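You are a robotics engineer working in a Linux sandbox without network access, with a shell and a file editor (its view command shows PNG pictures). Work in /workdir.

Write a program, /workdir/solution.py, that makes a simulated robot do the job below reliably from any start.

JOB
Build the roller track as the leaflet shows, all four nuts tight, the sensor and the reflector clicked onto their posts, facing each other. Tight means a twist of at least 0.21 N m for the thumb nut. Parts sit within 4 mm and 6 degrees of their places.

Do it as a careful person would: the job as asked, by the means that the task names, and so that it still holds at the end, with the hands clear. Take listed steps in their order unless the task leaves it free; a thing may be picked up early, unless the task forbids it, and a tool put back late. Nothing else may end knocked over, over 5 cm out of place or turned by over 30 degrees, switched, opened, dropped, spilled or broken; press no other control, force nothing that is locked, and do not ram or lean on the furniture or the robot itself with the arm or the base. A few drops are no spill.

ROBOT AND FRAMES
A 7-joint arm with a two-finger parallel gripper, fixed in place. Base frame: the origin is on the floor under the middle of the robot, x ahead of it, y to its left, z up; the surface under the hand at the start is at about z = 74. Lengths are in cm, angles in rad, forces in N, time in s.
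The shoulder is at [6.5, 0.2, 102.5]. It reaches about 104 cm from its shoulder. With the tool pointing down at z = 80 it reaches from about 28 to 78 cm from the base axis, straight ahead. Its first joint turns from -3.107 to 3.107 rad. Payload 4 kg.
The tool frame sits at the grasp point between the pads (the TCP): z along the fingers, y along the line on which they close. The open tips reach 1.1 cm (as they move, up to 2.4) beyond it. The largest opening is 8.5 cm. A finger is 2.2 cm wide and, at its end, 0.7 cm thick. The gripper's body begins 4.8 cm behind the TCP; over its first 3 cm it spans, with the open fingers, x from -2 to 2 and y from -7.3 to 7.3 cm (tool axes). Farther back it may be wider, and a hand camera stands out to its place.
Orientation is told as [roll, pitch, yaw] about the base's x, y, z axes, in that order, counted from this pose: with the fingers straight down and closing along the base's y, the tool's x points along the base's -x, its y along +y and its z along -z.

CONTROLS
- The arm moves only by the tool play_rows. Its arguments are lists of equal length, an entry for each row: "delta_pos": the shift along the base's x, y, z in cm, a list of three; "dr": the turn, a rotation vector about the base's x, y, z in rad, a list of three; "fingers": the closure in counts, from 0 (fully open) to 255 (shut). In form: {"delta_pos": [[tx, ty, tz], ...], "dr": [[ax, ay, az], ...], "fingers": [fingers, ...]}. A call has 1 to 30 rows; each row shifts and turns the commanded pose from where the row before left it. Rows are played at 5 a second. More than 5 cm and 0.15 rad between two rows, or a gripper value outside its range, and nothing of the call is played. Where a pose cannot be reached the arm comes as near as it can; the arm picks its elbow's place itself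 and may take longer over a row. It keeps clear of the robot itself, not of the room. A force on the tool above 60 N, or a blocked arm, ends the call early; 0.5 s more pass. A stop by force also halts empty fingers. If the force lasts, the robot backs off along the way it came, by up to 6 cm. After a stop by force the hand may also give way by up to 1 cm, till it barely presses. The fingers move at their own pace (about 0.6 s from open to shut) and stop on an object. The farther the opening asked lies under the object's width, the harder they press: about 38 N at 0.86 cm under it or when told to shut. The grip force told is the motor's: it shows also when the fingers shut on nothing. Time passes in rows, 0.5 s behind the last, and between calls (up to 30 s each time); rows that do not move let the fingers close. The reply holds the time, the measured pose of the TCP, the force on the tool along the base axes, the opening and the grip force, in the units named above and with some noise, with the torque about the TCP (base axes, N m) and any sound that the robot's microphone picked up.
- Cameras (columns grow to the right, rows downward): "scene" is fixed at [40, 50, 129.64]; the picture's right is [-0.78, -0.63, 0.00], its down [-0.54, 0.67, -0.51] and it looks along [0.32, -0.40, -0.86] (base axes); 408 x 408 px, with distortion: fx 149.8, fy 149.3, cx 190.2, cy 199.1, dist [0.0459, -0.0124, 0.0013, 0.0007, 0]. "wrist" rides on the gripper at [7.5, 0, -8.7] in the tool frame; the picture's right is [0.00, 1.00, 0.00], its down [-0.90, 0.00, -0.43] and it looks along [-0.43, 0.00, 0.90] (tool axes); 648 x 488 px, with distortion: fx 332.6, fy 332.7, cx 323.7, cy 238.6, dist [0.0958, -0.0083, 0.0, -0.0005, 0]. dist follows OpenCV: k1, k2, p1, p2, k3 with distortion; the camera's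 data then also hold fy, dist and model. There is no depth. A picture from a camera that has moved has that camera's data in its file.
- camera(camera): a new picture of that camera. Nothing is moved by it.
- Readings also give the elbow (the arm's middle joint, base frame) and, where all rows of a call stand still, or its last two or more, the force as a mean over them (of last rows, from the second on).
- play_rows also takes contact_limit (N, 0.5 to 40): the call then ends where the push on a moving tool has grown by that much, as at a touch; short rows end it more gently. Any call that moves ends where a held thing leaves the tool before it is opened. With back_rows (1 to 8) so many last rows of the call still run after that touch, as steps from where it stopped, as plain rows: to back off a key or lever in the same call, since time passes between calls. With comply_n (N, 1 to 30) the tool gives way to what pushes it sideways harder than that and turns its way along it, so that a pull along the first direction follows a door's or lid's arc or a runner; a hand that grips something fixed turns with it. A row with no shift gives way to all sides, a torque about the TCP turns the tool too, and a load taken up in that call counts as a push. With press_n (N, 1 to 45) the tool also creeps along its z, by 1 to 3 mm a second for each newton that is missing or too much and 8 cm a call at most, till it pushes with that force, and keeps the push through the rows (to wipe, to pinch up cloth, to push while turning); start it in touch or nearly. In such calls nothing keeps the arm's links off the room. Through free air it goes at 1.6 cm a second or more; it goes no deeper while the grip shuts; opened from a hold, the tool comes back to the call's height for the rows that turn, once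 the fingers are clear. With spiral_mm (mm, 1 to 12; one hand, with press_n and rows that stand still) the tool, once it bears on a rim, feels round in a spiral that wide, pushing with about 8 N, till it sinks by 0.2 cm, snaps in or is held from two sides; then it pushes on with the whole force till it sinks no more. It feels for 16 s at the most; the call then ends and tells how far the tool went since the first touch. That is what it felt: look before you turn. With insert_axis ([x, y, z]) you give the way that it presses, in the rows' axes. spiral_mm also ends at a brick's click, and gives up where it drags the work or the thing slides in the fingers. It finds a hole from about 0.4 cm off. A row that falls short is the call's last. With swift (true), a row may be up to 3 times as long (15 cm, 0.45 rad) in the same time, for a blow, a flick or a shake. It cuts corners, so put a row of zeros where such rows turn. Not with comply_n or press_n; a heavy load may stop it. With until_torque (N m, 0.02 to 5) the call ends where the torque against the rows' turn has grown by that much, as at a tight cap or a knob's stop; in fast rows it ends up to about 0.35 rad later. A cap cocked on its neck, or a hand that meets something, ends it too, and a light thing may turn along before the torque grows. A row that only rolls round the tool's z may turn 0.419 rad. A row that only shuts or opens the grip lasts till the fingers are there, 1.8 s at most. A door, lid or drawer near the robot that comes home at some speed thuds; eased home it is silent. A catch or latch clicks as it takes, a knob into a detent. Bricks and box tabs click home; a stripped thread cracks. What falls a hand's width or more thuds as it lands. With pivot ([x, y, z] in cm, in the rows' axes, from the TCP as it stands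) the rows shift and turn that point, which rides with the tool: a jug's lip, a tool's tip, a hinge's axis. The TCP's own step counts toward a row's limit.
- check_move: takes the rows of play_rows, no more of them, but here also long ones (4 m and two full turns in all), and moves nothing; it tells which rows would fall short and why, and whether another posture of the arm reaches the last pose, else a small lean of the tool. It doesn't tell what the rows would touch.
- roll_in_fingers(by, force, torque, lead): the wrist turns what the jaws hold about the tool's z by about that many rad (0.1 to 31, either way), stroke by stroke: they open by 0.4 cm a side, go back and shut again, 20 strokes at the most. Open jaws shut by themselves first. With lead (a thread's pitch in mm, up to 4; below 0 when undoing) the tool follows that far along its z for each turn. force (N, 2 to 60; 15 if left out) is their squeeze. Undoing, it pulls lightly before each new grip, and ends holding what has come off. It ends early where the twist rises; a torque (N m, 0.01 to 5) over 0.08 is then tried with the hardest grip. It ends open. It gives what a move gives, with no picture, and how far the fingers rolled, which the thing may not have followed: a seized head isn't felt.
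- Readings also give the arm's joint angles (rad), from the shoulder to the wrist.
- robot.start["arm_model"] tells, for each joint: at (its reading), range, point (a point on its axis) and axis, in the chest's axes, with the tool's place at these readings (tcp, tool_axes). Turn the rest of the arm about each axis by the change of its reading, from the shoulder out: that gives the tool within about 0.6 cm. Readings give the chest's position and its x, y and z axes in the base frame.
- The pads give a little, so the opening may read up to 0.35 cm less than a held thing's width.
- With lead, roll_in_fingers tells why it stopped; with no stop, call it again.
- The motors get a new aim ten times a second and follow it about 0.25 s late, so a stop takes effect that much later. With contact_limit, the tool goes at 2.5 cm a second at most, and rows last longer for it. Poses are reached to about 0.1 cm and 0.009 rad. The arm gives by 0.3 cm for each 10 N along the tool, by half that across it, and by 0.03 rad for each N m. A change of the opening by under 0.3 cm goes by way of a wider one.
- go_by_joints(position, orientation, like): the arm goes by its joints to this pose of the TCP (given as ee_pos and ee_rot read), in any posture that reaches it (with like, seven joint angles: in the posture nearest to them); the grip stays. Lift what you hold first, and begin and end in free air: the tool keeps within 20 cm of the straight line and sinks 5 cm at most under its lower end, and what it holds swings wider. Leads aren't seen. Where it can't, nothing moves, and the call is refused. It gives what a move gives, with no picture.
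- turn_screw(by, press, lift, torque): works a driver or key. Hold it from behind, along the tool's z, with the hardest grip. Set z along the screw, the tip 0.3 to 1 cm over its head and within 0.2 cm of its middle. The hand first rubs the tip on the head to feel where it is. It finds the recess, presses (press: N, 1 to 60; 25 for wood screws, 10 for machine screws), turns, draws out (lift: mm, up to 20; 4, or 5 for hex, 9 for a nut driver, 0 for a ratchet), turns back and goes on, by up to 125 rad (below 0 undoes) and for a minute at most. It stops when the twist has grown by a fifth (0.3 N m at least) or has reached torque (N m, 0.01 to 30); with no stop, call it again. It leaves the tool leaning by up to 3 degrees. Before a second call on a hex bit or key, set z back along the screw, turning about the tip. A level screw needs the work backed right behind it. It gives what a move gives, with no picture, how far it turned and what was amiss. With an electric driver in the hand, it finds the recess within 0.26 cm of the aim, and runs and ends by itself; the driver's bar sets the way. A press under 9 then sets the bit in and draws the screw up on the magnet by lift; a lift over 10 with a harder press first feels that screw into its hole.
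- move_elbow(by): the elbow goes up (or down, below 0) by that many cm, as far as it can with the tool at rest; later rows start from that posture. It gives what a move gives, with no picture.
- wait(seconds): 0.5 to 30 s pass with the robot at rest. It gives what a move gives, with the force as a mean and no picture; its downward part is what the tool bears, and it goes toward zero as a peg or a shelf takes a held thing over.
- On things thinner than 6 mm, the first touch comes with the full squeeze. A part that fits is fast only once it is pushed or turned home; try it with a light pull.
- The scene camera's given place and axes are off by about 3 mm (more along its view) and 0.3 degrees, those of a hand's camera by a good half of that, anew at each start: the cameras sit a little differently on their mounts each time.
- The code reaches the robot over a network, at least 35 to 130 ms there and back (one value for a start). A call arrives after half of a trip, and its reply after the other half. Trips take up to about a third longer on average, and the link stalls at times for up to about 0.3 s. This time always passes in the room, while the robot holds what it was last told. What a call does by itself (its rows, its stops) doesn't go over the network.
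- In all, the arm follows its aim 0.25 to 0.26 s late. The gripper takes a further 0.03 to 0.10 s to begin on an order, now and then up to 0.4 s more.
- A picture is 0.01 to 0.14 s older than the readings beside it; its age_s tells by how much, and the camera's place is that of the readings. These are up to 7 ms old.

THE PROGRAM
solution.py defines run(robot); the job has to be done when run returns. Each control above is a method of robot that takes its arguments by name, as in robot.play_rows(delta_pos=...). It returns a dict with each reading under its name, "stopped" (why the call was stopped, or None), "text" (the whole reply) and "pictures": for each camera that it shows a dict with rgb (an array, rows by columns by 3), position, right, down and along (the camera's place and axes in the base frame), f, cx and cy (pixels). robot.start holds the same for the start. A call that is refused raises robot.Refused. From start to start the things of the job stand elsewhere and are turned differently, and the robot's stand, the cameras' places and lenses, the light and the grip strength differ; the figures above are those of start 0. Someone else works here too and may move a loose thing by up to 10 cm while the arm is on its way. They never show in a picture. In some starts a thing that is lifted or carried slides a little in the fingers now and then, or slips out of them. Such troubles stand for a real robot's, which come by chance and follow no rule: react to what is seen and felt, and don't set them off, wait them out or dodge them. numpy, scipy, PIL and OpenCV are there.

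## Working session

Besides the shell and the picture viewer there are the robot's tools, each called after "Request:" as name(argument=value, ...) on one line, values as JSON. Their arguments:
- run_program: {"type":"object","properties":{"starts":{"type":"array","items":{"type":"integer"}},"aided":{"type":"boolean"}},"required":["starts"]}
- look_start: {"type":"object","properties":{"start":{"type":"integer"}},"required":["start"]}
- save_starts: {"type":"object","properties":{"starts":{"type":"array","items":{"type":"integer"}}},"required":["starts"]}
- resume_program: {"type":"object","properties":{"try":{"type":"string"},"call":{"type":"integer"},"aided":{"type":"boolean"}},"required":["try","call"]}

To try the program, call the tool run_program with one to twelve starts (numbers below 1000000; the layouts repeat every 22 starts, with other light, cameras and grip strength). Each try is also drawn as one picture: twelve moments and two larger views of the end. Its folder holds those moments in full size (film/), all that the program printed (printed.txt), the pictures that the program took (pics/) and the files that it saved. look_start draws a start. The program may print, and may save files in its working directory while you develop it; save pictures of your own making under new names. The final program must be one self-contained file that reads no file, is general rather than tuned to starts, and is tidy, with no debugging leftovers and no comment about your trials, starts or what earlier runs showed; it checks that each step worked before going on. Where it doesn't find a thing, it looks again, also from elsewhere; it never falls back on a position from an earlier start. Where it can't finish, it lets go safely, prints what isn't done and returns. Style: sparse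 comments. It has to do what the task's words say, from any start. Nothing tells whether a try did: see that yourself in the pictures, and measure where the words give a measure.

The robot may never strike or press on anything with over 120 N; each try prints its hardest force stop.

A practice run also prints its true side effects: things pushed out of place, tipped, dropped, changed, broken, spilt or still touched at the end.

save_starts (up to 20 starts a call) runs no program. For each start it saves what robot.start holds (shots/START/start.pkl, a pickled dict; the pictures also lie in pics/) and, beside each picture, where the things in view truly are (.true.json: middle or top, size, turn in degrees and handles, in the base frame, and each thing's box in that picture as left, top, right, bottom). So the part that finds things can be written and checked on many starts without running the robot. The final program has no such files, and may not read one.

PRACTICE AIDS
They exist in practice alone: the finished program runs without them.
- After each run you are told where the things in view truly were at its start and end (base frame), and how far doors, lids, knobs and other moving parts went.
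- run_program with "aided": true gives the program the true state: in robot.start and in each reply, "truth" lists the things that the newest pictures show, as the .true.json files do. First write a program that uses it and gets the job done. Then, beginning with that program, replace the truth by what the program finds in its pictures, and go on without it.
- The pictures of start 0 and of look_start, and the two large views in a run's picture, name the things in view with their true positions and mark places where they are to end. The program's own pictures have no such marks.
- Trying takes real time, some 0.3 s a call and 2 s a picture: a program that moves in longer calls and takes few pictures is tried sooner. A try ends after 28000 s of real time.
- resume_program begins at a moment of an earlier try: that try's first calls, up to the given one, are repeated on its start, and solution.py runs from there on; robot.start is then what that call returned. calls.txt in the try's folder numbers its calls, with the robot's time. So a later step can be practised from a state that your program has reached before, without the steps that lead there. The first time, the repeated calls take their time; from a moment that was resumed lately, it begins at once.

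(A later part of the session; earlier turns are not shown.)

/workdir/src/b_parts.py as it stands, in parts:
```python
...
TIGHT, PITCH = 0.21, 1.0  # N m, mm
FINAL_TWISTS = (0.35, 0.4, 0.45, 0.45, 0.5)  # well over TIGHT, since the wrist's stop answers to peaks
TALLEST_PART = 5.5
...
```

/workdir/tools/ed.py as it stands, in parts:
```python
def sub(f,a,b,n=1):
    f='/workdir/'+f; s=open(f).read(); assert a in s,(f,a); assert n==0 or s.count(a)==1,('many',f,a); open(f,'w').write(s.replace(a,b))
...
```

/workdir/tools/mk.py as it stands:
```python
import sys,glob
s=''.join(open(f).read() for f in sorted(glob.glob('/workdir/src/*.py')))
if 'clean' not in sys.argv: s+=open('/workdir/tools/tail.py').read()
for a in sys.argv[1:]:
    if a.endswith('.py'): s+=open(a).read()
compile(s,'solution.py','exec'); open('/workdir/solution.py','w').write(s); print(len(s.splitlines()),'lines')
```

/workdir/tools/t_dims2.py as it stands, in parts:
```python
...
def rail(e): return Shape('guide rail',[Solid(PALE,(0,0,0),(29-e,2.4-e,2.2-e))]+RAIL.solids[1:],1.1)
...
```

Request:
run_program(starts=[156,157,158,159,160,161,162,163,164,165,166,167], aided=true)

```text
start 156: the program ran to its end; ended at 2011 s after 574 calls; force stops 0; side effects: none; picture: runs/030_start156/film.png
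truly, at the start (base frame, cm): track frame middle [57.6, 0.9, 78.4], turned -93.0 degrees; steel roller middle [32.4, -22.6, 75.2], turned 89.0 degrees; steel roller middle [41.6, -31.1, 76.4], turned -101.0 degrees; steel roller middle [52.4, -33.2, 76.4], turned -101.0 degrees; steel roller middle [57.8, -34.3, 76.4], turned -101.0 degrees; brake roller middle [47.0, -32.2, 76.4], turned -101.0 degrees; steel roller middle [72.0, -38.6, 75.2], turned -155.0 degrees; guide rail middle [45.4, 23.2, 75.1], turned 7.0 degrees; guide rail middle [50.7, 30.1, 75.1], turned -1.0 degrees; end stop middle [34.3, 2.4, 76.7], turned 18.0 degrees; thumb nut middle [51.9, 39.6, 74.9], turned 170.0 degrees; thumb nut middle [68.0, 37.9, 74.9], turned 107.0 degrees; thumb nut middle [32.0, 34.3, 74.9], turned 120.0 degrees; thumb nut middle [34.6, 47.0, 74.9], turned 179.0 degrees; light sensor middle [35.1, 40.7, 76.1], turned 142.0 degrees; reflector middle [61.3, 54.5, 76.1], turned -86.0 degrees
truly, at the end (base frame, cm): track frame middle [57.6, 0.9, 78.4], turned -93.0 degrees; steel roller middle [57.5, -0.2, 78.8], turned 177.0 degrees; steel roller middle [58.5, 14.7, 78.8], turned -3.0 degrees; steel roller middle [58.1, 9.8, 78.8], turned -3.0 degrees; steel roller middle [57.8, 4.7, 78.8], turned -3.0 degrees; brake roller middle [57.2, -5.2, 78.8], turned -3.0 degrees; steel roller middle [56.9, -10.2, 78.8], turned 177.0 degrees; guide rail middle [48.7, 2.7, 80.5], turned 87.0 degrees; guide rail middle [66.7, 2.0, 80.5], turned 87.0 degrees; end stop middle [57.0, -13.5, 79.7], turned 87.0 degrees; thumb nut middle [66.3, -8.1, 82.5], turned 87.0 degrees; thumb nut middle [48.1, -7.3, 82.5], turned 38.0 degrees; thumb nut middle [49.1, 12.7, 82.5], turned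 21.0 degrees; thumb nut middle [67.3, 11.8, 82.5], turned 95.0 degrees; light sensor middle [70.3, -0.3, 82.9], turned -93.0 degrees; reflector middle [45.2, 0.9, 82.9], turned -92.0 degrees
rail 2: the guide rail slipped out of the fingers
nut 4: the thumb nut is not where it was
The roller track is built.

start 157: the program ran to its end; ended at 2107 s after 602 calls; force stops 0; side effects: none; picture: runs/030_start157/film.png
truly, at the start (base frame, cm): track frame middle [64.0, 5.7, 78.4], turned 85.0 degrees; steel roller middle [51.8, -24.5, 76.4], turned -96.0 degrees; steel roller middle [57.3, -25.1, 76.4], turned -96.0 degrees; steel roller middle [68.2, -26.3, 76.4], turned -96.0 degrees; steel roller middle [73.7, -26.9, 76.4], turned -96.0 degrees; brake roller middle [62.7, -25.7, 76.4], turned -96.0 degrees; steel roller middle [85.8, -30.1, 75.2], turned 52.0 degrees; guide rail middle [59.3, 27.0, 75.1], turned -1.0 degrees; guide rail middle [66.1, 37.4, 75.1], turned 6.0 degrees; end stop middle [44.3, 5.3, 76.7], turned -5.0 degrees; thumb nut middle [74.7, 50.0, 74.9], turned -146.0 degrees; thumb nut middle [47.5, 32.0, 74.9], turned -80.0 degrees; thumb nut middle [42.5, 35.9, 74.9], turned -18.0 degrees; thumb nut middle [58.1, 55.7, 74.9], turned 13.0 degrees; light sensor middle [46.5, 45.4, 76.1], turned 92.0 degrees; reflector middle [61.0, 46.6, 76.1], turned -33.0 degrees
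truly, at the end (base frame, cm): track frame middle [63.9, 5.7, 78.4], turned 85.0 degrees; steel roller middle [63.0, -8.2, 78.8], turned -5.0 degrees; steel roller middle [63.1, -3.2, 78.8], turned -5.0 degrees; steel roller middle [63.8, 1.8, 78.8], turned -5.0 degrees; steel roller middle [64.1, 6.7, 78.8], turned -5.0 degrees; brake roller middle [64.5, 11.7, 78.8], turned -5.0 degrees; steel roller middle [64.9, 16.8, 78.8], turned -4.0 degrees; guide rail middle [72.9, 3.4, 80.5], turned 85.0 degrees; guide rail middle [54.9, 5.0, 80.5], turned -95.0 degrees; end stop middle [65.3, 20.0, 79.7], turned -95.0 degrees; thumb nut middle [73.7, 13.5, 82.5], turned 152.0 degrees; thumb nut middle [55.6, 15.0, 82.5], turned -156.0 degrees; thumb nut middle [53.9, -4.9, 82.5], turned -107.0 degrees; thumb nut middle [72.0, -6.4, 82.5], turned -76.0 degrees; light sensor middle [51.3, 7.4, 82.9], turned 85.0 degrees; reflector middle [76.3, 5.3, 82.9], turned 85.0 degrees
The roller track is built.

start 158: the program ran to its end; ended at 2016 s after 612 calls; force stops 0; side effects: none; picture: runs/030_start158/film.png
truly, at the start (base frame, cm): track frame middle [66.4, -1.0, 78.4], turned 93.0 degrees; steel roller middle [42.4, -32.4, 75.2], turned 91.0 degrees; steel roller middle [51.5, -32.3, 76.4], turned -91.0 degrees; steel roller middle [62.5, -32.6, 76.4], turned -91.0 degrees; steel roller middle [68.0, -32.7, 76.4], turned -91.0 degrees; brake roller middle [57.0, -32.5, 76.4], turned -91.0 degrees; steel roller middle [82.1, -32.5, 75.2], turned -77.0 degrees; guide rail middle [57.5, 25.2, 75.1], turned -5.0 degrees; guide rail middle [58.1, 47.5, 75.1], turned 81.0 degrees; end stop middle [47.7, -9.9, 76.7], turned -3.0 degrees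; thumb nut middle [48.0, 16.6, 74.9], turned -150.0 degrees; thumb nut middle [79.1, 26.2, 74.9], turned 174.0 degrees; thumb nut middle [69.7, 30.6, 74.9], turned 0.0 degrees; thumb nut middle [67.3, 36.2, 74.9], turned -148.0 degrees; light sensor middle [68.1, 50.2, 76.1], turned 41.0 degrees; reflector middle [41.4, 46.2, 76.1], turned 162.0 degrees
truly, at the end (base frame, cm): track frame middle [66.4, -1.0, 78.4], turned 93.0 degrees; steel roller middle [66.4, 0.2, 78.8], turned -177.0 degrees; steel roller middle [67.2, -14.9, 78.8], turned 3.0 degrees; steel roller middle [67.0, -9.9, 78.8], turned 3.0 degrees; steel roller middle [66.6, -4.8, 78.8], turned 3.0 degrees; brake roller middle [66.2, 5.1, 78.8], turned 3.0 degrees; steel roller middle [66.0, 10.1, 78.8], turned 3.0 degrees; guide rail middle [57.4, -2.9, 80.5], turned -87.0 degrees; guide rail middle [75.5, -1.9, 80.5], turned -87.0 degrees; end stop middle [65.7, 13.4, 79.7], turned 93.0 degrees; thumb nut middle [57.9, -12.9, 82.5], turned 142.0 degrees; thumb nut middle [75.0, 8.1, 82.5], turned 75.0 degrees; thumb nut middle [56.8, 7.1, 82.5], turned -69.0 degrees; thumb nut middle [76.1, -11.9, 82.5], turned 129.0 degrees; light sensor middle [53.6, -1.1, 82.9], turned 93.0 degrees; reflector middle [78.7, 0.3, 82.9], turned 93.0 degrees
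The roller track is built.

start 159: the program ran to its end; ended at 2174 s after 617 calls; force stops 0; side effects: none; picture: runs/030_start159/film.png
truly, at the start (base frame, cm): track frame middle [67.8, 1.9, 78.4], turned -91.0 degrees; steel roller middle [45.3, -15.1, 75.2], turned 92.0 degrees; steel roller middle [56.9, -25.5, 76.4], turned -93.0 degrees; steel roller middle [67.9, -26.1, 76.4], turned -93.0 degrees; steel roller middle [72.8, -36.1, 76.0], turned 87.0 degrees; brake roller middle [62.4, -25.8, 76.4], turned -93.0 degrees; steel roller middle [78.9, -26.7, 76.4], turned -93.0 degrees; guide rail middle [56.0, 23.2, 75.1], turned 5.0 degrees; guide rail middle [59.8, 28.4, 75.1], turned 0.0 degrees; end stop middle [45.3, 5.3, 76.7], turned 24.0 degrees; thumb nut middle [64.5, 34.9, 74.9], turned -65.0 degrees; thumb nut middle [78.6, 29.6, 74.9], turned 85.0 degrees; light sensor middle [75.9, 23.2, 76.1], turned -127.0 degrees; reflector middle [50.0, 52.8, 76.1], turned 131.0 degrees; roller rest middle [65.1, -25.9, 75.2], turned -93.0 degrees
truly, at the end (base frame, cm): track frame middle [66.3, 1.9, 78.4], turned -91.0 degrees; steel roller middle [66.5, 5.8, 78.8], turned 179.0 degrees; steel roller middle [66.7, 15.8, 78.8], turned -1.0 degrees; steel roller middle [66.6, 10.8, 78.8], turned -1.0 degrees; steel roller middle [66.4, 0.8, 78.8], turned 179.0 degrees; brake roller middle [66.3, -4.2, 78.8], turned -1.0 degrees; steel roller middle [66.3, -9.2, 78.8], turned -1.0 degrees; guide rail middle [57.3, 3.4, 80.5], turned -91.0 degrees; guide rail middle [75.4, 3.1, 80.5], turned 89.0 degrees; end stop middle [66.2, -12.5, 79.7], turned 89.0 degrees; thumb nut middle [75.6, 13.2, 82.5], turned 142.0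 degrees; thumb nut middle [57.4, 13.4, 82.5], turned 68.0 degrees; thumb nut middle [75.3, -6.8, 82.5], turned -139.0 degrees; thumb nut middle [57.1, -6.6, 82.5], turned -2.0 degrees; light sensor middle [79.1, 1.1, 82.9], turned -90.0 degrees; reflector middle [53.9, 1.4, 82.9], turned -90.0 degrees
reflector: the reflector slipped out of the fingers
The roller track is built.

start 160: the program ran to its end; ended at 2054 s after 578 calls; force stops 0; side effects: none; picture: runs/030_start160/film.png
truly, at the start (base frame, cm): track frame middle [53.7, -8.2, 78.4], turned -91.0 degrees; steel roller middle [47.3, -29.4, 75.2], turned 179.0 degrees; steel roller middle [40.2, -43.0, 76.4], turned -102.0 degrees; steel roller middle [67.6, -50.3, 75.2], turned 89.0 degrees; steel roller middle [55.0, -53.3, 76.3], turned -101.0 degrees; brake roller middle [45.6, -44.1, 76.4], turned -102.0 degrees; steel roller middle [61.7, -47.4, 76.4], turned -102.0 degrees; guide rail middle [55.3, 12.9, 75.1], turned -7.0 degrees; guide rail middle [58.0, 20.2, 75.1], turned -5.0 degrees; end stop middle [33.8, -1.6, 76.7], turned -26.0 degrees; thumb nut middle [44.8, 36.5, 74.9], turned -100.0 degrees; thumb nut middle [37.6, 17.1, 74.9], turned 12.0 degrees; thumb nut middle [39.5, 34.2, 74.9], turned -59.0 degrees; thumb nut middle [52.8, 27.7, 74.9], turned 18.0 degrees; light sensor middle [55.9, 33.0, 76.1], turned -166.0 degrees; reflector middle [66.1, 35.3, 76.1], turned -91.0 degrees
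truly, at the end (base frame, cm): track frame middle [53.7, -8.2, 78.4], turned -91.0 degrees; steel roller middle [53.9, 0.7, 78.8], turned 179.0 degrees; steel roller middle [54.1, 5.7, 78.8], turned -1.0 degrees; steel roller middle [53.6, -19.3, 78.8], turned 179.0 degrees; steel roller middle [53.8, -9.3, 78.8], turned -1.0 degrees; brake roller middle [53.8, -14.3, 78.8], turned -1.0 degrees; steel roller middle [53.7, -4.3, 78.8], turned -1.0 degrees; guide rail middle [44.6, -6.7, 80.5], turned -90.0 degrees; guide rail middle [62.8, -6.9, 80.5], turned 90.0 degrees; end stop middle [53.3, -22.6, 79.7], turned -91.0 degrees; thumb nut middle [44.7, 3.3, 82.5], turned 171.0 degrees; thumb nut middle [62.6, -16.9, 82.5], turned -67.0 degrees; thumb nut middle [62.9, 3.1, 82.5], turned -153.0 degrees; thumb nut middle [44.5, -16.7, 82.5], turned -103.0 degrees; light sensor middle [66.4, -9.0, 82.9], turned -91.0 degrees; reflector middle [41.3, -8.6, 82.9], turned -91.0 degrees
nut 2: the thumb nut slipped out of the fingers
The roller track is built.

start 161: the program ran to its end; ended at 1139 s after 442 calls; force stops 0; side effects: none; picture: runs/030_start161/film.png
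truly, at the start (base frame, cm): track frame middle [53.7, 11.8, 78.4], turned -96.0 degrees; steel roller middle [39.4, -17.3, 76.4], turned -87.0 degrees; steel roller middle [45.0, -21.4, 76.4], turned -88.0 degrees; steel roller middle [56.0, -20.9, 76.4], turned -88.0 degrees; steel roller middle [61.7, -27.1, 76.3], turned -90.0 degrees; brake roller middle [50.5, -21.1, 76.4], turned -88.0 degrees; steel roller middle [74.6, -24.0, 75.2], turned -135.0 degrees; guide rail middle [51.9, 33.1, 75.1], turned 0.0 degrees; guide rail middle [62.0, 43.2, 75.1], turned 2.0 degrees; end stop middle [33.8, 12.2, 76.7], turned 12.0 degrees; thumb nut middle [58.8, 57.2, 74.9], turned -8.0 degrees; thumb nut middle [43.4, 41.5, 74.9], turned -58.0 degrees; thumb nut middle [44.7, 62.6, 74.9], turned -58.0 degrees; thumb nut middle [33.5, 32.5, 74.9], turned -91.0 degrees; light sensor middle [46.1, 68.4, 76.1], turned -179.0 degrees; reflector middle [41.9, 55.2, 76.1], turned 146.0 degrees
truly, at the end (base frame, cm): track frame middle [53.7, 11.8, 78.4], turned -96.0 degrees; steel roller middle [54.0, 15.7, 78.8], turned -6.0 degrees; steel roller middle [54.4, 20.7, 78.8], turned -6.0 degrees; steel roller middle [55.2, 25.6, 78.8], turned -6.0 degrees; steel roller middle [53.6, 10.7, 78.8], turned -5.0 degrees; brake roller middle [52.9, 5.7, 78.8], turned -5.0 degrees; steel roller middle [52.4, 0.8, 78.8], turned 175.0 degrees; guide rail middle [62.8, 12.3, 80.5], turned 84.0 degrees; guide rail middle [63.3, 48.6, 75.2], turned -3.0 degrees; end stop middle [52.3, -2.5, 79.7], turned -96.0 degrees; thumb nut middle [58.8, 57.2, 74.9], turned -8.0 degrees; ear defenders middle [93.0, 72.5, 78.1], turned -80.0 degrees; roller track leaflet middle [87.0,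 16.0, 87.3], turned -83.0 degrees
roller 6: the steel roller slipped out of the fingers
rail 1: the guide rail slipped out of the fingers
rail 2: the guide rail is not where it was
rail 2: the guide rail is not where it was
rail 2: the guide rail is not where it was
rail 2: it does not go into its place
rail 2: the guide rail is not where it was
rail 2: it does not go into its place
rail 2: the guide rail is not where it was
rail 2: it does not go into its place
gave up on rail 2
Not done: rail 2, nut 1, nut 2, nut 3, nut 4, reflector, sensor

start 162: the program ran to its end; ended at 1957 s after 591 calls; force stops 0; side effects: none; picture: runs/030_start162/film.png
truly, at the start (base frame, cm): track frame middle [58.5, 20.0, 78.4], turned -90.0 degrees; steel roller middle [34.5, -19.7, 75.2], turned 94.0 degrees; steel roller middle [43.8, -12.5, 76.4], turned -91.0 degrees; steel roller middle [54.8, -12.7, 76.4], turned -91.0 degrees; steel roller middle [60.3, -12.8, 76.4], turned -91.0 degrees; brake roller middle [49.3, -12.6, 76.4], turned -91.0 degrees; steel roller middle [75.3, 3.4, 75.2], turned -88.0 degrees; guide rail middle [56.8, 40.6, 75.1], turned -2.0 degrees; guide rail middle [71.4, 55.4, 75.1], turned -18.0 degrees; end stop middle [41.9, 18.4, 76.7], turned -174.0 degrees; thumb nut middle [39.6, 46.3, 74.9], turned -87.0 degrees; thumb nut middle [59.3, 69.2, 74.9], turned 88.0 degrees; thumb nut middle [44.5, 48.5, 74.9], turned -46.0 degrees; thumb nut middle [48.3, 72.0, 74.9], turned -98.0 degrees; light sensor middle [48.3, 55.9, 76.1], turned 12.0 degrees; reflector middle [39.6, 61.6, 76.1], turned 157.0 degrees
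truly, at the end (base frame, cm): track frame middle [58.5, 20.0, 78.4], turned -90.0 degrees; steel roller middle [58.5, 8.8, 78.8], turned 180.0 degrees; steel roller middle [58.5, 33.8, 78.8], turned 0.0 degrees; steel roller middle [58.4, 28.9, 78.8], turned 0.0 degrees; steel roller middle [58.6, 23.9, 78.8], turned 0.0 degrees; brake roller middle [58.4, 13.9, 78.8], turned 0.0 degrees; steel roller middle [58.4, 18.9, 78.8], turned 0.0 degrees; guide rail middle [67.5, 21.5, 80.5], turned -90.0 degrees; guide rail middle [49.3, 21.3, 80.5], turned 91.0 degrees; end stop middle [58.3, 5.5, 79.7], turned 90.0 degrees; thumb nut middle [67.6, 31.4, 82.5], turned -160.0 degrees; thumb nut middle [49.4, 11.4, 82.5], turned -46.0 degrees; thumb nut middle [67.6, 11.4, 82.5], turned -119.0 degrees; thumb nut middle [49.4, 31.4, 82.5], turned -173.0 degrees; light sensor middle [71.2, 19.4, 82.9], turned -91.0 degrees; reflector middle [46.1, 19.4, 82.9], turned -90.0 degrees
roller 1: the steel roller is not where it was
The roller track is built.

start 163: the program ran to its end; ended at 1953 s after 505 calls; force stops 0; side effects: none; picture: runs/030_start163/film.png
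truly, at the start (base frame, cm): track frame middle [50.3, 3.5, 78.4], turned -89.0 degrees; steel roller middle [37.0, -26.2, 76.4], turned -103.0 degrees; steel roller middle [42.3, -27.5, 76.4], turned -103.0 degrees; steel roller middle [53.1, -30.0, 76.4], turned -103.0 degrees; steel roller middle [58.4, -31.2, 76.4], turned -103.0 degrees; brake roller middle [31.3, -22.0, 75.2], turned -85.0 degrees; steel roller middle [68.3, -37.7, 75.2], turned -149.0 degrees; guide rail middle [29.8, 15.8, 75.1], turned 92.0 degrees; guide rail middle [48.9, 58.6, 75.1], turned -87.0 degrees; end stop middle [34.2, 11.0, 76.7], turned 0.0 degrees; thumb nut middle [40.5, 46.6, 74.9], turned 29.0 degrees; thumb nut middle [67.4, 15.7, 74.9], turned 1.0 degrees; thumb nut middle [43.8, 24.2, 74.9], turned 70.0 degrees; thumb nut middle [65.3, 32.1, 74.9], turned -48.0 degrees; light sensor middle [52.3, 40.0, 76.1], turned 73.0 degrees; reflector middle [38.3, 33.0, 76.1], turned 113.0 degrees
truly, at the end (base frame, cm): track frame middle [50.3, 3.5, 78.4], turned -89.0 degrees; steel roller middle [50.2, 17.4, 78.8], turned 1.0 degrees; steel roller middle [50.1, 12.4, 78.8], turned 0.0 degrees; steel roller middle [50.2, 7.4, 78.8], turned 1.0 degrees; steel roller middle [50.2, 2.5, 78.8], turned 1.0 degrees; brake roller middle [50.2, -2.6, 78.8], turned 0.0 degrees; steel roller middle [50.4, -7.6, 78.8], turned -179.0 degrees; guide rail middle [59.3, 4.9, 80.5], turned 90.0 degrees; guide rail middle [41.2, 4.8, 80.5], turned -89.0 degrees; end stop middle [50.5, -10.8, 79.7], turned -89.0 degrees; thumb nut middle [59.5, -5.0, 82.5], turned -65.0 degrees; thumb nut middle [41.3, -5.2, 82.5], turned -34.0 degrees; thumb nut middle [41.1, 14.8, 82.5], turned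 -10.0 degrees; thumb nut middle [59.3, 15.0, 82.5], turned -95.0 degrees; light sensor middle [63.0, 3.1, 82.9], turned -89.0 degrees; reflector middle [37.9, 2.8, 82.9], turned -89.0 degrees
The roller track is built.

start 164: the program ran to its end; ended at 1899 s after 569 calls; force stops 0; side effects: none; picture: runs/030_start164/film.png
truly, at the start (base frame, cm): track frame middle [30.5, -49.6, 78.4], turned -132.0 degrees; steel roller middle [-5.0, -56.9, 76.4], turned -132.0 degrees; steel roller middle [-0.9, -60.5, 76.4], turned -132.0 degrees; steel roller middle [7.3, -67.9, 76.4], turned -132.0 degrees; steel roller middle [11.4, -71.5, 76.4], turned -132.0 degrees; brake roller middle [3.2, -64.2, 76.4], turned -132.0 degrees; steel roller middle [20.8, -80.6, 75.2], turned -101.0 degrees; guide rail middle [43.4, -32.5, 75.1], turned -41.0 degrees; guide rail middle [50.5, -21.0, 75.1], turned -48.0 degrees; end stop middle [15.4, -36.0, 76.7], turned 149.0 degrees; thumb nut middle [61.8, -14.3, 74.9], turned 7.0 degrees; thumb nut middle [38.6, -5.8, 74.9], turned 109.0 degrees; thumb nut middle [54.1, 4.2, 74.9], turned -6.0 degrees; thumb nut middle [50.9, -29.3, 74.9], turned 13.0 degrees; light sensor middle [54.9, -5.2, 76.1], turned 142.0 degrees; reflector middle [68.6, -20.1, 76.1], turned -1.0 degrees
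truly, at the end (base frame, cm): track frame middle [30.5, -49.6, 78.4], turned -132.0 degrees; steel roller middle [39.7, -39.2, 78.8], turned -41.0 degrees; steel roller middle [36.4, -42.9, 78.8], turned -42.0 degrees; steel roller middle [33.1, -46.7, 78.8], turned -42.0 degrees; steel roller middle [29.8, -50.5, 78.8], turned -42.0 degrees; brake roller middle [26.5, -54.2, 78.8], turned -41.0 degrees; steel roller middle [23.1, -57.9, 78.8], turned -42.0 degrees; guide rail middle [24.7, -42.4, 80.5], turned 48.0 degrees; guide rail middle [38.1, -54.5, 80.5], turned 48.0 degrees; end stop middle [20.9, -60.2, 79.7], turned -132.0 degrees; thumb nut middle [44.9, -47.1, 82.5], turned -78.0 degrees; thumb nut middle [31.3, -35.0, 82.5], turned 24.0 degrees; thumb nut middle [18.0, -49.9, 82.5], turned -122.0 degrees; thumb nut middle [31.6, -62.0, 82.5], turned -72.0 degrees; light sensor middle [39.6, -58.5, 82.9], turned -132.0 degrees; reflector middle [20.8, -41.8, 82.9], turned -132.0 degrees
The roller track is built.

start 165: the program ran to its end; ended at 1923 s after 521 calls; force stops 0; side effects: none; picture: runs/030_start165/film.png
truly, at the start (base frame, cm): track frame middle [61.3, 1.4, 78.4], turned -84.0 degrees; steel roller middle [39.2, -38.3, 76.4], turned -75.0 degrees; steel roller middle [44.5, -36.9, 76.4], turned -75.0 degrees; steel roller middle [55.1, -34.1, 76.4], turned -75.0 degrees; steel roller middle [60.4, -32.7, 76.4], turned -75.0 degrees; brake roller middle [74.3, -30.0, 75.2], turned -90.0 degrees; steel roller middle [65.8, -31.3, 76.4], turned -75.0 degrees; guide rail middle [57.2, 21.8, 75.1], turned 0.0 degrees; guide rail middle [54.5, 28.8, 75.1], turned -1.0 degrees; end stop middle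 [39.3, -3.7, 76.7], turned 3.0 degrees; thumb nut middle [54.9, 35.6, 74.9], turned 153.0 degrees; thumb nut middle [39.7, 10.6, 74.9], turned -104.0 degrees; thumb nut middle [56.8, 47.2, 74.9], turned 17.0 degrees; thumb nut middle [46.3, 34.3, 74.9], turned 169.0 degrees; light sensor middle [39.2, 47.7, 76.1], turned -79.0 degrees; reflector middle [62.1, 40.4, 76.1], turned -157.0 degrees
truly, at the end (base frame, cm): track frame middle [61.3, 1.4, 78.4], turned -84.0 degrees; steel roller middle [60.0, 15.2, 78.8], turned 6.0 degrees; steel roller middle [60.5, 10.3, 78.8], turned 6.0 degrees; steel roller middle [61.1, 5.2, 78.8], turned 6.0 degrees; steel roller middle [61.5, 0.2, 78.8], turned 6.0 degrees; brake roller middle [62.0, -4.7, 78.8], turned 6.0 degrees; steel roller middle [62.4, -9.7, 78.8], turned 6.0 degrees; guide rail middle [52.2, 1.8, 80.5], turned -85.0 degrees; guide rail middle [70.1, 3.8, 80.5], turned 96.0 degrees; end stop middle [62.8, -13.0, 79.7], turned 96.0 degrees; thumb nut middle [53.1, -8.1, 82.5], turned 72.0 degrees; thumb nut middle [71.2, -6.3, 82.5], turned -169.0 degrees; thumb nut middle [69.3, 13.6, 82.5], turned -62.0 degrees; thumb nut middle [51.2, 11.9, 82.5], turned 105.0 degrees; light sensor middle [74.1, 2.0, 82.9], turned -84.0 degrees; reflector middle [49.0, -0.4, 82.9], turned -84.0 degrees
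sensor: the light sensor slipped out of the fingers
The roller track is built.

start 166: the program ran to its end; ended at 1892 s after 551 calls; force stops 0; side effects: none; picture: runs/030_start166/film.png
truly, at the start (base frame, cm): track frame middle [52.7, -1.5, 78.4], turned 99.0 degrees; steel roller middle [35.7, -34.0, 76.4], turned -98.0 degrees; steel roller middle [41.2, -34.8, 76.4], turned -98.0 degrees; steel roller middle [73.0, -33.2, 75.2], turned -80.0 degrees; steel roller middle [57.5, -37.2, 76.4], turned -98.0 degrees; brake roller middle [46.6, -35.6, 76.4], turned -98.0 degrees; steel roller middle [63.0, -38.0, 76.4], turned -98.0 degrees; guide rail middle [40.5, 37.2, 75.1], turned -82.0 degrees; guide rail middle [65.6, 30.3, 75.1], turned 8.0 degrees; end stop middle [32.4, 8.3, 76.7], turned -1.0 degrees; thumb nut middle [63.9, 20.3, 74.9], turned 53.0 degrees; thumb nut middle [32.3, 21.2, 74.9], turned -15.0 degrees; thumb nut middle [58.5, 48.0, 74.9], turned -74.0 degrees; thumb nut middle [49.9, 45.6, 74.9], turned 80.0 degrees; light sensor middle [49.1, 37.3, 76.1], turned -84.0 degrees; reflector middle [61.8, 37.0, 76.1], turned -16.0 degrees
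truly, at the end (base frame, cm): track frame middle [52.7, -1.4, 78.4], turned 99.0 degrees; steel roller middle [54.8, -15.2, 78.8], turned 9.0 degrees; steel roller middle [54.2, -10.3, 78.8], turned 9.0 degrees; steel roller middle [51.2, 9.6, 78.8], turned 8.0 degrees; steel roller middle [53.4, -5.3, 78.8], turned 9.0 degrees; brake roller middle [51.6, 4.6, 78.8], turned 9.0 degrees; steel roller middle [52.6, -0.4, 78.8], turned 9.0 degrees; guide rail middle [61.9, -1.6, 80.5], turned 99.0 degrees; guide rail middle [44.0, -4.3, 80.5], turned -81.0 degrees; end stop middle [50.7, 12.8, 79.7], turned -82.0 degrees; thumb nut middle [63.4, -11.3, 82.5], turned -45.0 degrees; thumb nut middle [42.4, 5.7, 82.5], turned -92.0 degrees; thumb nut middle [60.4, 8.4, 82.5], turned -151.0 degrees; thumb nut middle [45.4, -14.1, 82.5], turned -32.0 degrees; light sensor middle [40.0, -2.8, 82.9], turned 98.0 degrees; reflector middle [64.9, 1.0, 82.9], turned 99.0 degrees
The roller track is built.

start 167: the program ran to its end; ended at 2179 s after 600 calls; force stops 0; side effects: none; picture: runs/030_start167/film.png
truly, at the start (base frame, cm): track frame middle [69.7, 1.8, 78.4], turned -92.0 degrees; steel roller middle [49.8, -31.2, 76.4], turned -99.0 degrees; steel roller middle [55.2, -32.0, 76.4], turned -99.0 degrees; steel roller middle [66.1, -33.7, 76.4], turned -99.0 degrees; steel roller middle [71.5, -34.6, 76.4], turned -99.0 degrees; brake roller middle [60.7, -32.9, 76.4], turned -99.0 degrees; steel roller middle [84.7, -39.1, 75.2], turned 101.0 degrees; guide rail middle [63.5, 22.0, 75.1], turned -1.0 degrees; guide rail middle [73.7, 26.8, 75.1], turned -178.0 degrees; end stop middle [51.0, -6.7, 76.7], turned -172.0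 degrees; thumb nut middle [54.4, 43.4, 74.9], turned 37.0 degrees; thumb nut middle [63.8, 55.2, 74.9], turned -77.0 degrees; thumb nut middle [49.9, 8.0, 74.9], turned 130.0 degrees; thumb nut middle [63.4, 41.9, 74.9], turned -163.0 degrees; light sensor middle [55.2, 35.5, 76.1], turned 49.0 degrees; reflector middle [48.2, 30.7, 76.1], turned -119.0 degrees
truly, at the end (base frame, cm): track frame middle [66.7, 1.7, 78.4], turned -91.0 degrees; steel roller middle [66.7, 15.6, 78.8], turned 0.0 degrees; steel roller middle [67.1, 10.7, 78.8], turned -1.0 degrees; steel roller middle [66.7, 5.7, 78.8], turned -1.0 degrees; steel roller middle [66.7, 0.6, 78.8], turned -1.0 degrees; brake roller middle [66.7, -4.4, 78.8], turned -1.0 degrees; steel roller middle [66.5, -9.4, 78.8], turned 179.0 degrees; guide rail middle [57.7, 3.3, 80.5], turned 89.0 degrees; guide rail middle [75.7, 3.0, 80.5], turned -91.0 degrees; end stop middle [66.6, -12.7, 79.7], turned -91.0 degrees; thumb nut middle [76.0, 13.0, 82.5], turned -36.0 degrees; thumb nut middle [57.5, -6.7, 82.5], turned -168.0 degrees; thumb nut middle [57.8, 13.3, 82.5], turned 101.0 degrees; thumb nut middle [75.7, -7.0, 82.5], turned 126.0 degrees; light sensor middle [79.5, 1.0, 82.9], turned -90.0 degrees; reflector middle [54.3, 1.3, 82.9], turned -91.0 degrees
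nut 1: the thumb nut is not where it was
The roller track is built.
```

```bash
cd /workdir; python tools/mk.py clean; for d in runs/030_*; do echo $d; grep -h SEAT $d/log.txt | cut -c14-170; grep -c crack $d/log.txt; done
```

```text
1548 lines
runs/030_start156
nut 1 seat@37.5 0.30T:28 0.30T:30 0.30T:36 0.35T:36 0.40T:38 0.45s:40 0.45s:41 0.50s:42
nut 2 seat@37.5 0.30T:31 0.30T:33 0.30T:35 0.35T:36 0.40s:37 0.45s:38 0.45s:39 0.50s:40
nut 3 seat@37.8 0.30T:32 0.30T:34 0.30T:36 0.35s:40 0.40T:41 0.45s:42 0.45s:43 0.50s:44
nut 4 seat@36.9 0.30T:23 0.30T:25 0.30T:27 0.35T:28 0.40s:29 0.45s:30 0.45T:31 0.50s:32
0
runs/030_start157
nut 1 seat@37.0 0.30T:40 0.30T:43 0.30T:43 0.35T:43 0.40T:43 0.45T:44 0.45s:45 0.50s:46
nut 2 seat@37.5 0.30T:21 0.30T:20 0.30T:20 0.35T:23 0.40T:28 0.45T:30 0.45s:32 0.50s:33
nut 3 seat@37.4 0.30T:30 0.30T:30 0.30T:39 0.35T:40 0.40T:42 0.45T:44 0.45s:46 0.50T:46
nut 4 seat@37.4 0.30T:27 0.30T:28 0.30T:24 0.35T:27 0.40T:34 0.45s:40 0.45s:43 0.50s:44
0
runs/030_start158
nut 1 seat@37.5 0.30T:40 0.30T:40 0.30T:40 0.35T:43 0.40T:45 0.45s:49 0.45T:49 0.50s:50
nut 2 seat@37.7 0.30T:32 0.30T:33 0.30T:29 0.35T:30 0.40T:31 0.45T:34 0.45T:37 0.50s:42
nut 3 seat@36.6 0.30T:30 0.30T:27 0.30T:26 0.35T:31 0.40T:40 0.45T:48 0.45T:48 0.50T:48
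nut 4 seat@37.5 0.30T:28 0.30T:29 0.30T:31 0.35T:33 0.40T:35 0.45T:36 0.45T:37 0.50T:41
0
runs/030_start159
nut 1 seat@37.1 0.30T:35 0.30T:38 0.30T:38 0.35T:41 0.40T:42 0.45T:44 0.45T:45 0.50s:46
nut 2 seat@37.4 0.30T:28 0.30T:37 0.30T:37 0.35T:39 0.40T:41 0.45T:43 0.45T:43 0.50T:44
nut 3 seat@37.3 0.30T:23 0.30T:34 0.30T:37 0.35T:39 0.40T:42 0.45T:44 0.45T:45 0.50T:45
nut 4 seat@37.7 0.30T:26 0.30T:27 0.30T:23 0.35T:26 0.40T:31 0.45T:38 0.45s:41 0.50T:41
0
runs/030_start160
nut 1 seat@37.7 0.30T:33 0.30T:43 0.30T:44 0.35T:44 0.40T:45 0.45T:47 0.45T:48 0.50T:50
nut 2 seat@37.5 0.30T:23 0.30T:25 0.30T:24 0.35T:26 0.40T:27 0.45T:31 0.45T:31 0.50T:34
nut 3 seat@37.4 0.30T:35 0.30T:46 0.30T:37 0.35T:39 0.40T:44 0.45T:45 0.45T:51 0.50T:55
nut 4 seat@37.7 0.30T:35 0.30T:35 0.30T:31 0.35T:38 0.40T:34 0.45T:30 0.45T:34 0.50T:42
0
runs/030_start161
0
runs/030_start162
nut 1 seat@37.4 0.30T:35 0.30T:29 0.30T:30 0.35T:32 0.40T:37 0.45T:43 0.45T:49 0.50T:50
nut 2 seat@37.5 0.30T:22 0.30T:34 0.30T:35 0.35T:36 0.40T:38 0.45T:41 0.45T:42 0.50T:43
nut 3 seat@37.0 0.30T:27 0.30T:28 0.30T:38 0.35T:41 0.40T:43 0.45T:46 0.45T:48 0.50T:49
nut 4 seat@37.2 0.30T:32 0.30T:24 0.30T:35 0.35T:39 0.40T:41 0.45T:45 0.45T:46 0.50T:47
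0
runs/030_start163
nut 1 seat@36.8 0.30T:32 0.30T:33 0.30s:35 0.30T:35 0.30T:35 0.35T:36 0.40s:36 0.45s:37 0.45s:38 0.50s:39
nut 2 seat@37.5 0.30T:29 0.30T:32 0.30T:33 0.35T:33 0.40s:34 0.45s:35 0.45s:36 0.50s:37
nut 3 seat@37.3 0.30T:33 0.30T:35 0.30T:42 0.35T:45 0.40T:45 0.45s:46 0.45s:47 0.50s:47
nut 4 seat@37.4 0.30T:28 0.30T:29 0.30T:33 0.35T:34 0.40s:34 0.45T:35 0.45s:36 0.50s:37
0
runs/030_start164
nut 1 seat@37.3 0.30T:40 0.30T:41 0.30T:41 0.35T:42 0.40T:42 0.45T:45 0.45T:49 0.50s:52
nut 2 seat@37.4 0.30T:29 0.30T:29 0.30T:26 0.35T:35 0.40T:40 0.45T:40 0.45T:44 0.50T:44
nut 3 seat@37.5 0.30T:25 0.30T:28 0.30T:35 0.35T:38 0.40T:39 0.45T:42 0.45T:45 0.50T:46
nut 4 seat@36.8 0.30T:25 0.30T:22 0.30T:35 0.35T:37 0.40T:37 0.45T:40 0.45T:44 0.50T:44
0
runs/030_start165
nut 1 seat@37.2 0.30T:31 0.30T:42 0.30T:42 0.35T:44 0.40T:45 0.45T:45 0.45T:45 0.50s:47
nut 2 seat@37.4 0.30T:21 0.30T:22 0.30T:32 0.35T:33 0.40T:36 0.45T:38 0.45T:38 0.50s:40
nut 3 seat@37.0 0.30T:37 0.30T:41 0.30T:46 0.35T:47 0.40T:47 0.45T:48 0.45T:49 0.50s:50
nut 4 seat@37.2 0.30T:28 0.30T:26 0.30T:39 0.35T:39 0.40T:41 0.45T:41 0.45T:42 0.50s:44
0
runs/030_start166
nut 1 seat@37.0 0.30T:37 0.30T:44 0.30T:44 0.35T:45 0.40T:45 0.45T:46 0.45T:47 0.50T:51
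nut 2 seat@37.2 0.30T:21 0.30T:29 0.30T:28 0.35T:29 0.40T:30 0.45T:34 0.45T:38 0.50T:41
nut 3 seat@37.3 0.30T:29 0.30T:26 0.30T:24 0.35T:31 0.40T:30 0.45T:32 0.45T:42 0.50T:50
nut 4 seat@37.5 0.30T:28 0.30T:35 0.30T:28 0.35T:27 0.40T:30 0.45T:35 0.45T:37 0.50T:39
0
runs/030_start167
nut 1 seat@36.7 0.30T:23 0.30T:34 0.30T:36 0.35T:39 0.40T:41 0.45T:45 0.45T:47 0.50T:48
nut 2 seat@37.4 0.30T:25 0.30T:27 0.30T:27 0.35T:28 0.40T:30 0.45T:33 0.45T:35 0.50T:37
nut 3 seat@37.0 0.30T:19 0.30T:20 0.30T:25 0.35T:36 0.40T:38 0.45T:39 0.45T:41 0.50T:45
nut 4 seat@37.5 0.30T:26 0.30T:38 0.30T:38 0.35T:39 0.40T:41 0.45T:42 0.45T:44 0.50T:45
0
```

```bash
cd /workdir/tools; python - <<'E'
from ed import *
sub('src/b_parts.py',"(0.35, 0.4, 0.45, 0.45, 0.5)","(0.35, 0.4, 0.45, 0.45)")
E
cp -r ../src ../view/src_030
cd ..; python tools/mk.py clean; grep -nE 'guide rail|!!|====' runs/030_start161/log.txt | grep -v '^[0-9]*: *guide' | sed -n '/end stop/,$p' | cut -c1-190 | head -34
```

```text
1548 lines
282:  372.5 > verify ======== end stop
285:  377.4 > inspect guide rail q1.00 [61.93, 43.17, 75.1] yaw 2 err [-0.07, -0.03, 0.0] yaw 2.0 tilt 0
288:  381.1   fit pick guide rail pic [50] q 0.95 [61.88, 43.15, 75.1] moved [-0.05, -0.02, 0.0] [0.0, 0.0, -0.0] err [-0.12, -0.05, 0.0] yaw 2.0 tilt 0
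296:  389.5 !! travel the guide rail slipped out of the fingers
307:  403.8 > inspect guide rail q1.00 [51.89, 33.11, 75.1] yaw -0 err [-0.01, 0.01, 0.0] yaw 0.0 tilt 0
310:  407.0   fit pick guide rail pic [55] q 0.94 [51.84, 33.11, 75.1] moved [-0.06, 0.0, 0.0] [0.0, 0.0, -0.0] err [-0.06, 0.01, 0.0] yaw 0.0 tilt 0
318:  417.4   fit gauge guide rail pic [56] q 0.79 [62.66, 12.45, 85.84] moved [0.14, -0.05, 0.06] [0.001, 0.002, 0.001] err [-0.04, -0.05, 0.04] yaw 84.0 tilt 1
335:  433.4   fit seen_at guide rail pic [57] q 0.89 [62.74, 12.28, 80.53] moved [0.01, 0.01, 0.08] [0.0, 0.003, -0.001] err [-0.06, -0.02, 0.03] yaw 84.0 tilt 0
336:  433.4 > verify ======== rail 1
339:  439.3 > inspect guide rail q0.57 [63.41, 48.57, 75.1] yaw 176 err [-0.09, -0.03, -0.1] yaw -4.0 tilt 90
342:  442.6   fit pick guide rail pic [59] q 0.27 [63.4, 48.51, 75.1] moved [-0.0, 0.06, -0.0] [0.0, 0.0, 0.004] err [-0.1, -0.09, -0.1] yaw -4.0 tilt 90
343:  442.6 !! pick the guide rail is not where it was
350:  450.1 > inspect guide rail q0.56 [63.41, 48.51, 75.1] yaw 176 err [-0.09, -0.09, -0.1] yaw -4.0 tilt 90
353:  453.3   fit pick guide rail pic [62] q 0.27 [63.41, 48.5, 75.1] moved [0.0, 0.01, -0.0] [0.0, 0.0, -0.003] err [-0.09, -0.1, -0.1] yaw -4.0 tilt 90
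354:  453.3 !! pick the guide rail is not where it was
371:  486.2 > inspect guide rail q0.55 [63.5, 48.6, 75.1] yaw 176 err [-0.0, -0.0, -0.1] yaw -4.0 tilt 90
374:  489.6   fit pick guide rail pic [69] q 0.28 [63.49, 48.48, 75.1] moved [-0.0, 0.12, -0.0] [0.0, 0.0, 0.002] err [-0.01, -0.12, -0.1] yaw -4.0 tilt 90
375:  489.6 !! pick the guide rail is not where it was
382:  497.0 > inspect guide rail q0.57 [63.47, 48.59, 75.1] yaw 176 err [-0.03, -0.01, -0.1] yaw -4.0 tilt 90
385:  500.1   fit pick guide rail pic [72] q 0.28 [63.47, 48.49, 75.1] moved [-0.0, 0.1, -0.0] [0.0, 0.0, 0.003] err [-0.03, -0.11, -0.1] yaw -4.0 tilt 90
395:  518.0   fit gauge guide rail pic [73] q 0.57 [44.92, 13.99, 85.21] moved [-0.0, -0.06, -0.48] [0.001, 0.001, 0.005] err [-0.08, 0.09, -0.59] yaw 85.0 tilt 90
407:  559.1   fit gauge guide rail pic [74] q 0.58 [44.83, 14.07, 85.75] moved [0.0, 0.01, 0.16] [-0.0, -0.0, -0.004] err [-0.07, 0.07, -0.55] yaw 85.0 tilt 90
416:  597.7   fit gauge guide rail pic [75] q 0.57 [44.86, 14.09, 85.81] moved [-0.0, 0.0, 0.18] [-0.0, 0.003, -0.0] err [-0.04, 0.09, -0.59] yaw 85.0 tilt 90
425:  636.6   fit gauge guide rail pic [76] q 0.57 [44.66, 13.94, 85.65] moved [-0.0, 0.0, 0.2] [-0.0, 0.003, -0.0] err [-0.04, 0.04, -0.55] yaw 85.0 tilt 90
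439:  678.8 !! mount it does not go into its place
444:  691.8   fit gauge guide rail pic [77] q 0.63 [63.63, 48.24, 77.7] moved [-0.0, 0.01, 0.19] [-0.0, 0.006, -0.001] err [0.03, 0.04, -0.6] yaw -4.0 tilt 90
452:  700.4 > inspect guide rail q0.60 [63.32, 48.54, 75.1] yaw 176 err [0.12, -0.06, -0.1] yaw -3.0 tilt 90
455:  703.8   fit pick guide rail pic [79] q 0.27 [63.32, 48.54, 75.1] moved [-0.0, 0.01, -0.0] [0.0, 0.0, 0.004] err [0.12, -0.06, -0.1] yaw -3.0 tilt 90
456:  703.8 !! pick the guide rail is not where it was
473:  737.4 > inspect guide rail q0.51 [63.43, 48.57, 75.1] yaw 176 err [0.23, -0.03, -0.1] yaw -3.0 tilt 90
476:  741.0   fit pick guide rail pic [86] q 0.33 [63.51, 48.61, 75.1] moved [-0.08, -0.04, 0.0] [0.0, 0.0, 0.003] err [0.31, 0.01, -0.1] yaw -3.0 tilt 90
484:  750.8   fit gauge guide rail pic [87] q 0.43 [44.9, 14.07, 85.24] moved [-0.0, -0.03, -0.51] [0.0, -0.002, -0.003] err [-0.1, -0.33, -0.56] yaw -96.0 tilt 90
494:  790.5   fit gauge guide rail pic [88] q 0.43 [44.8, 13.92, 85.67] moved [-0.0, -0.0, 0.11] [0.0, -0.005, 0.002] err [-0.1, -0.28, -0.63] yaw -96.0 tilt 90
510:  836.3   fit gauge guide rail pic [89] q 0.42 [44.87, 14.07, 85.79] moved [0.01, 0.0, 0.15] [0.0, 0.003, -0.001] err [-0.03, -0.33, -0.61] yaw -96.0 tilt 90
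```

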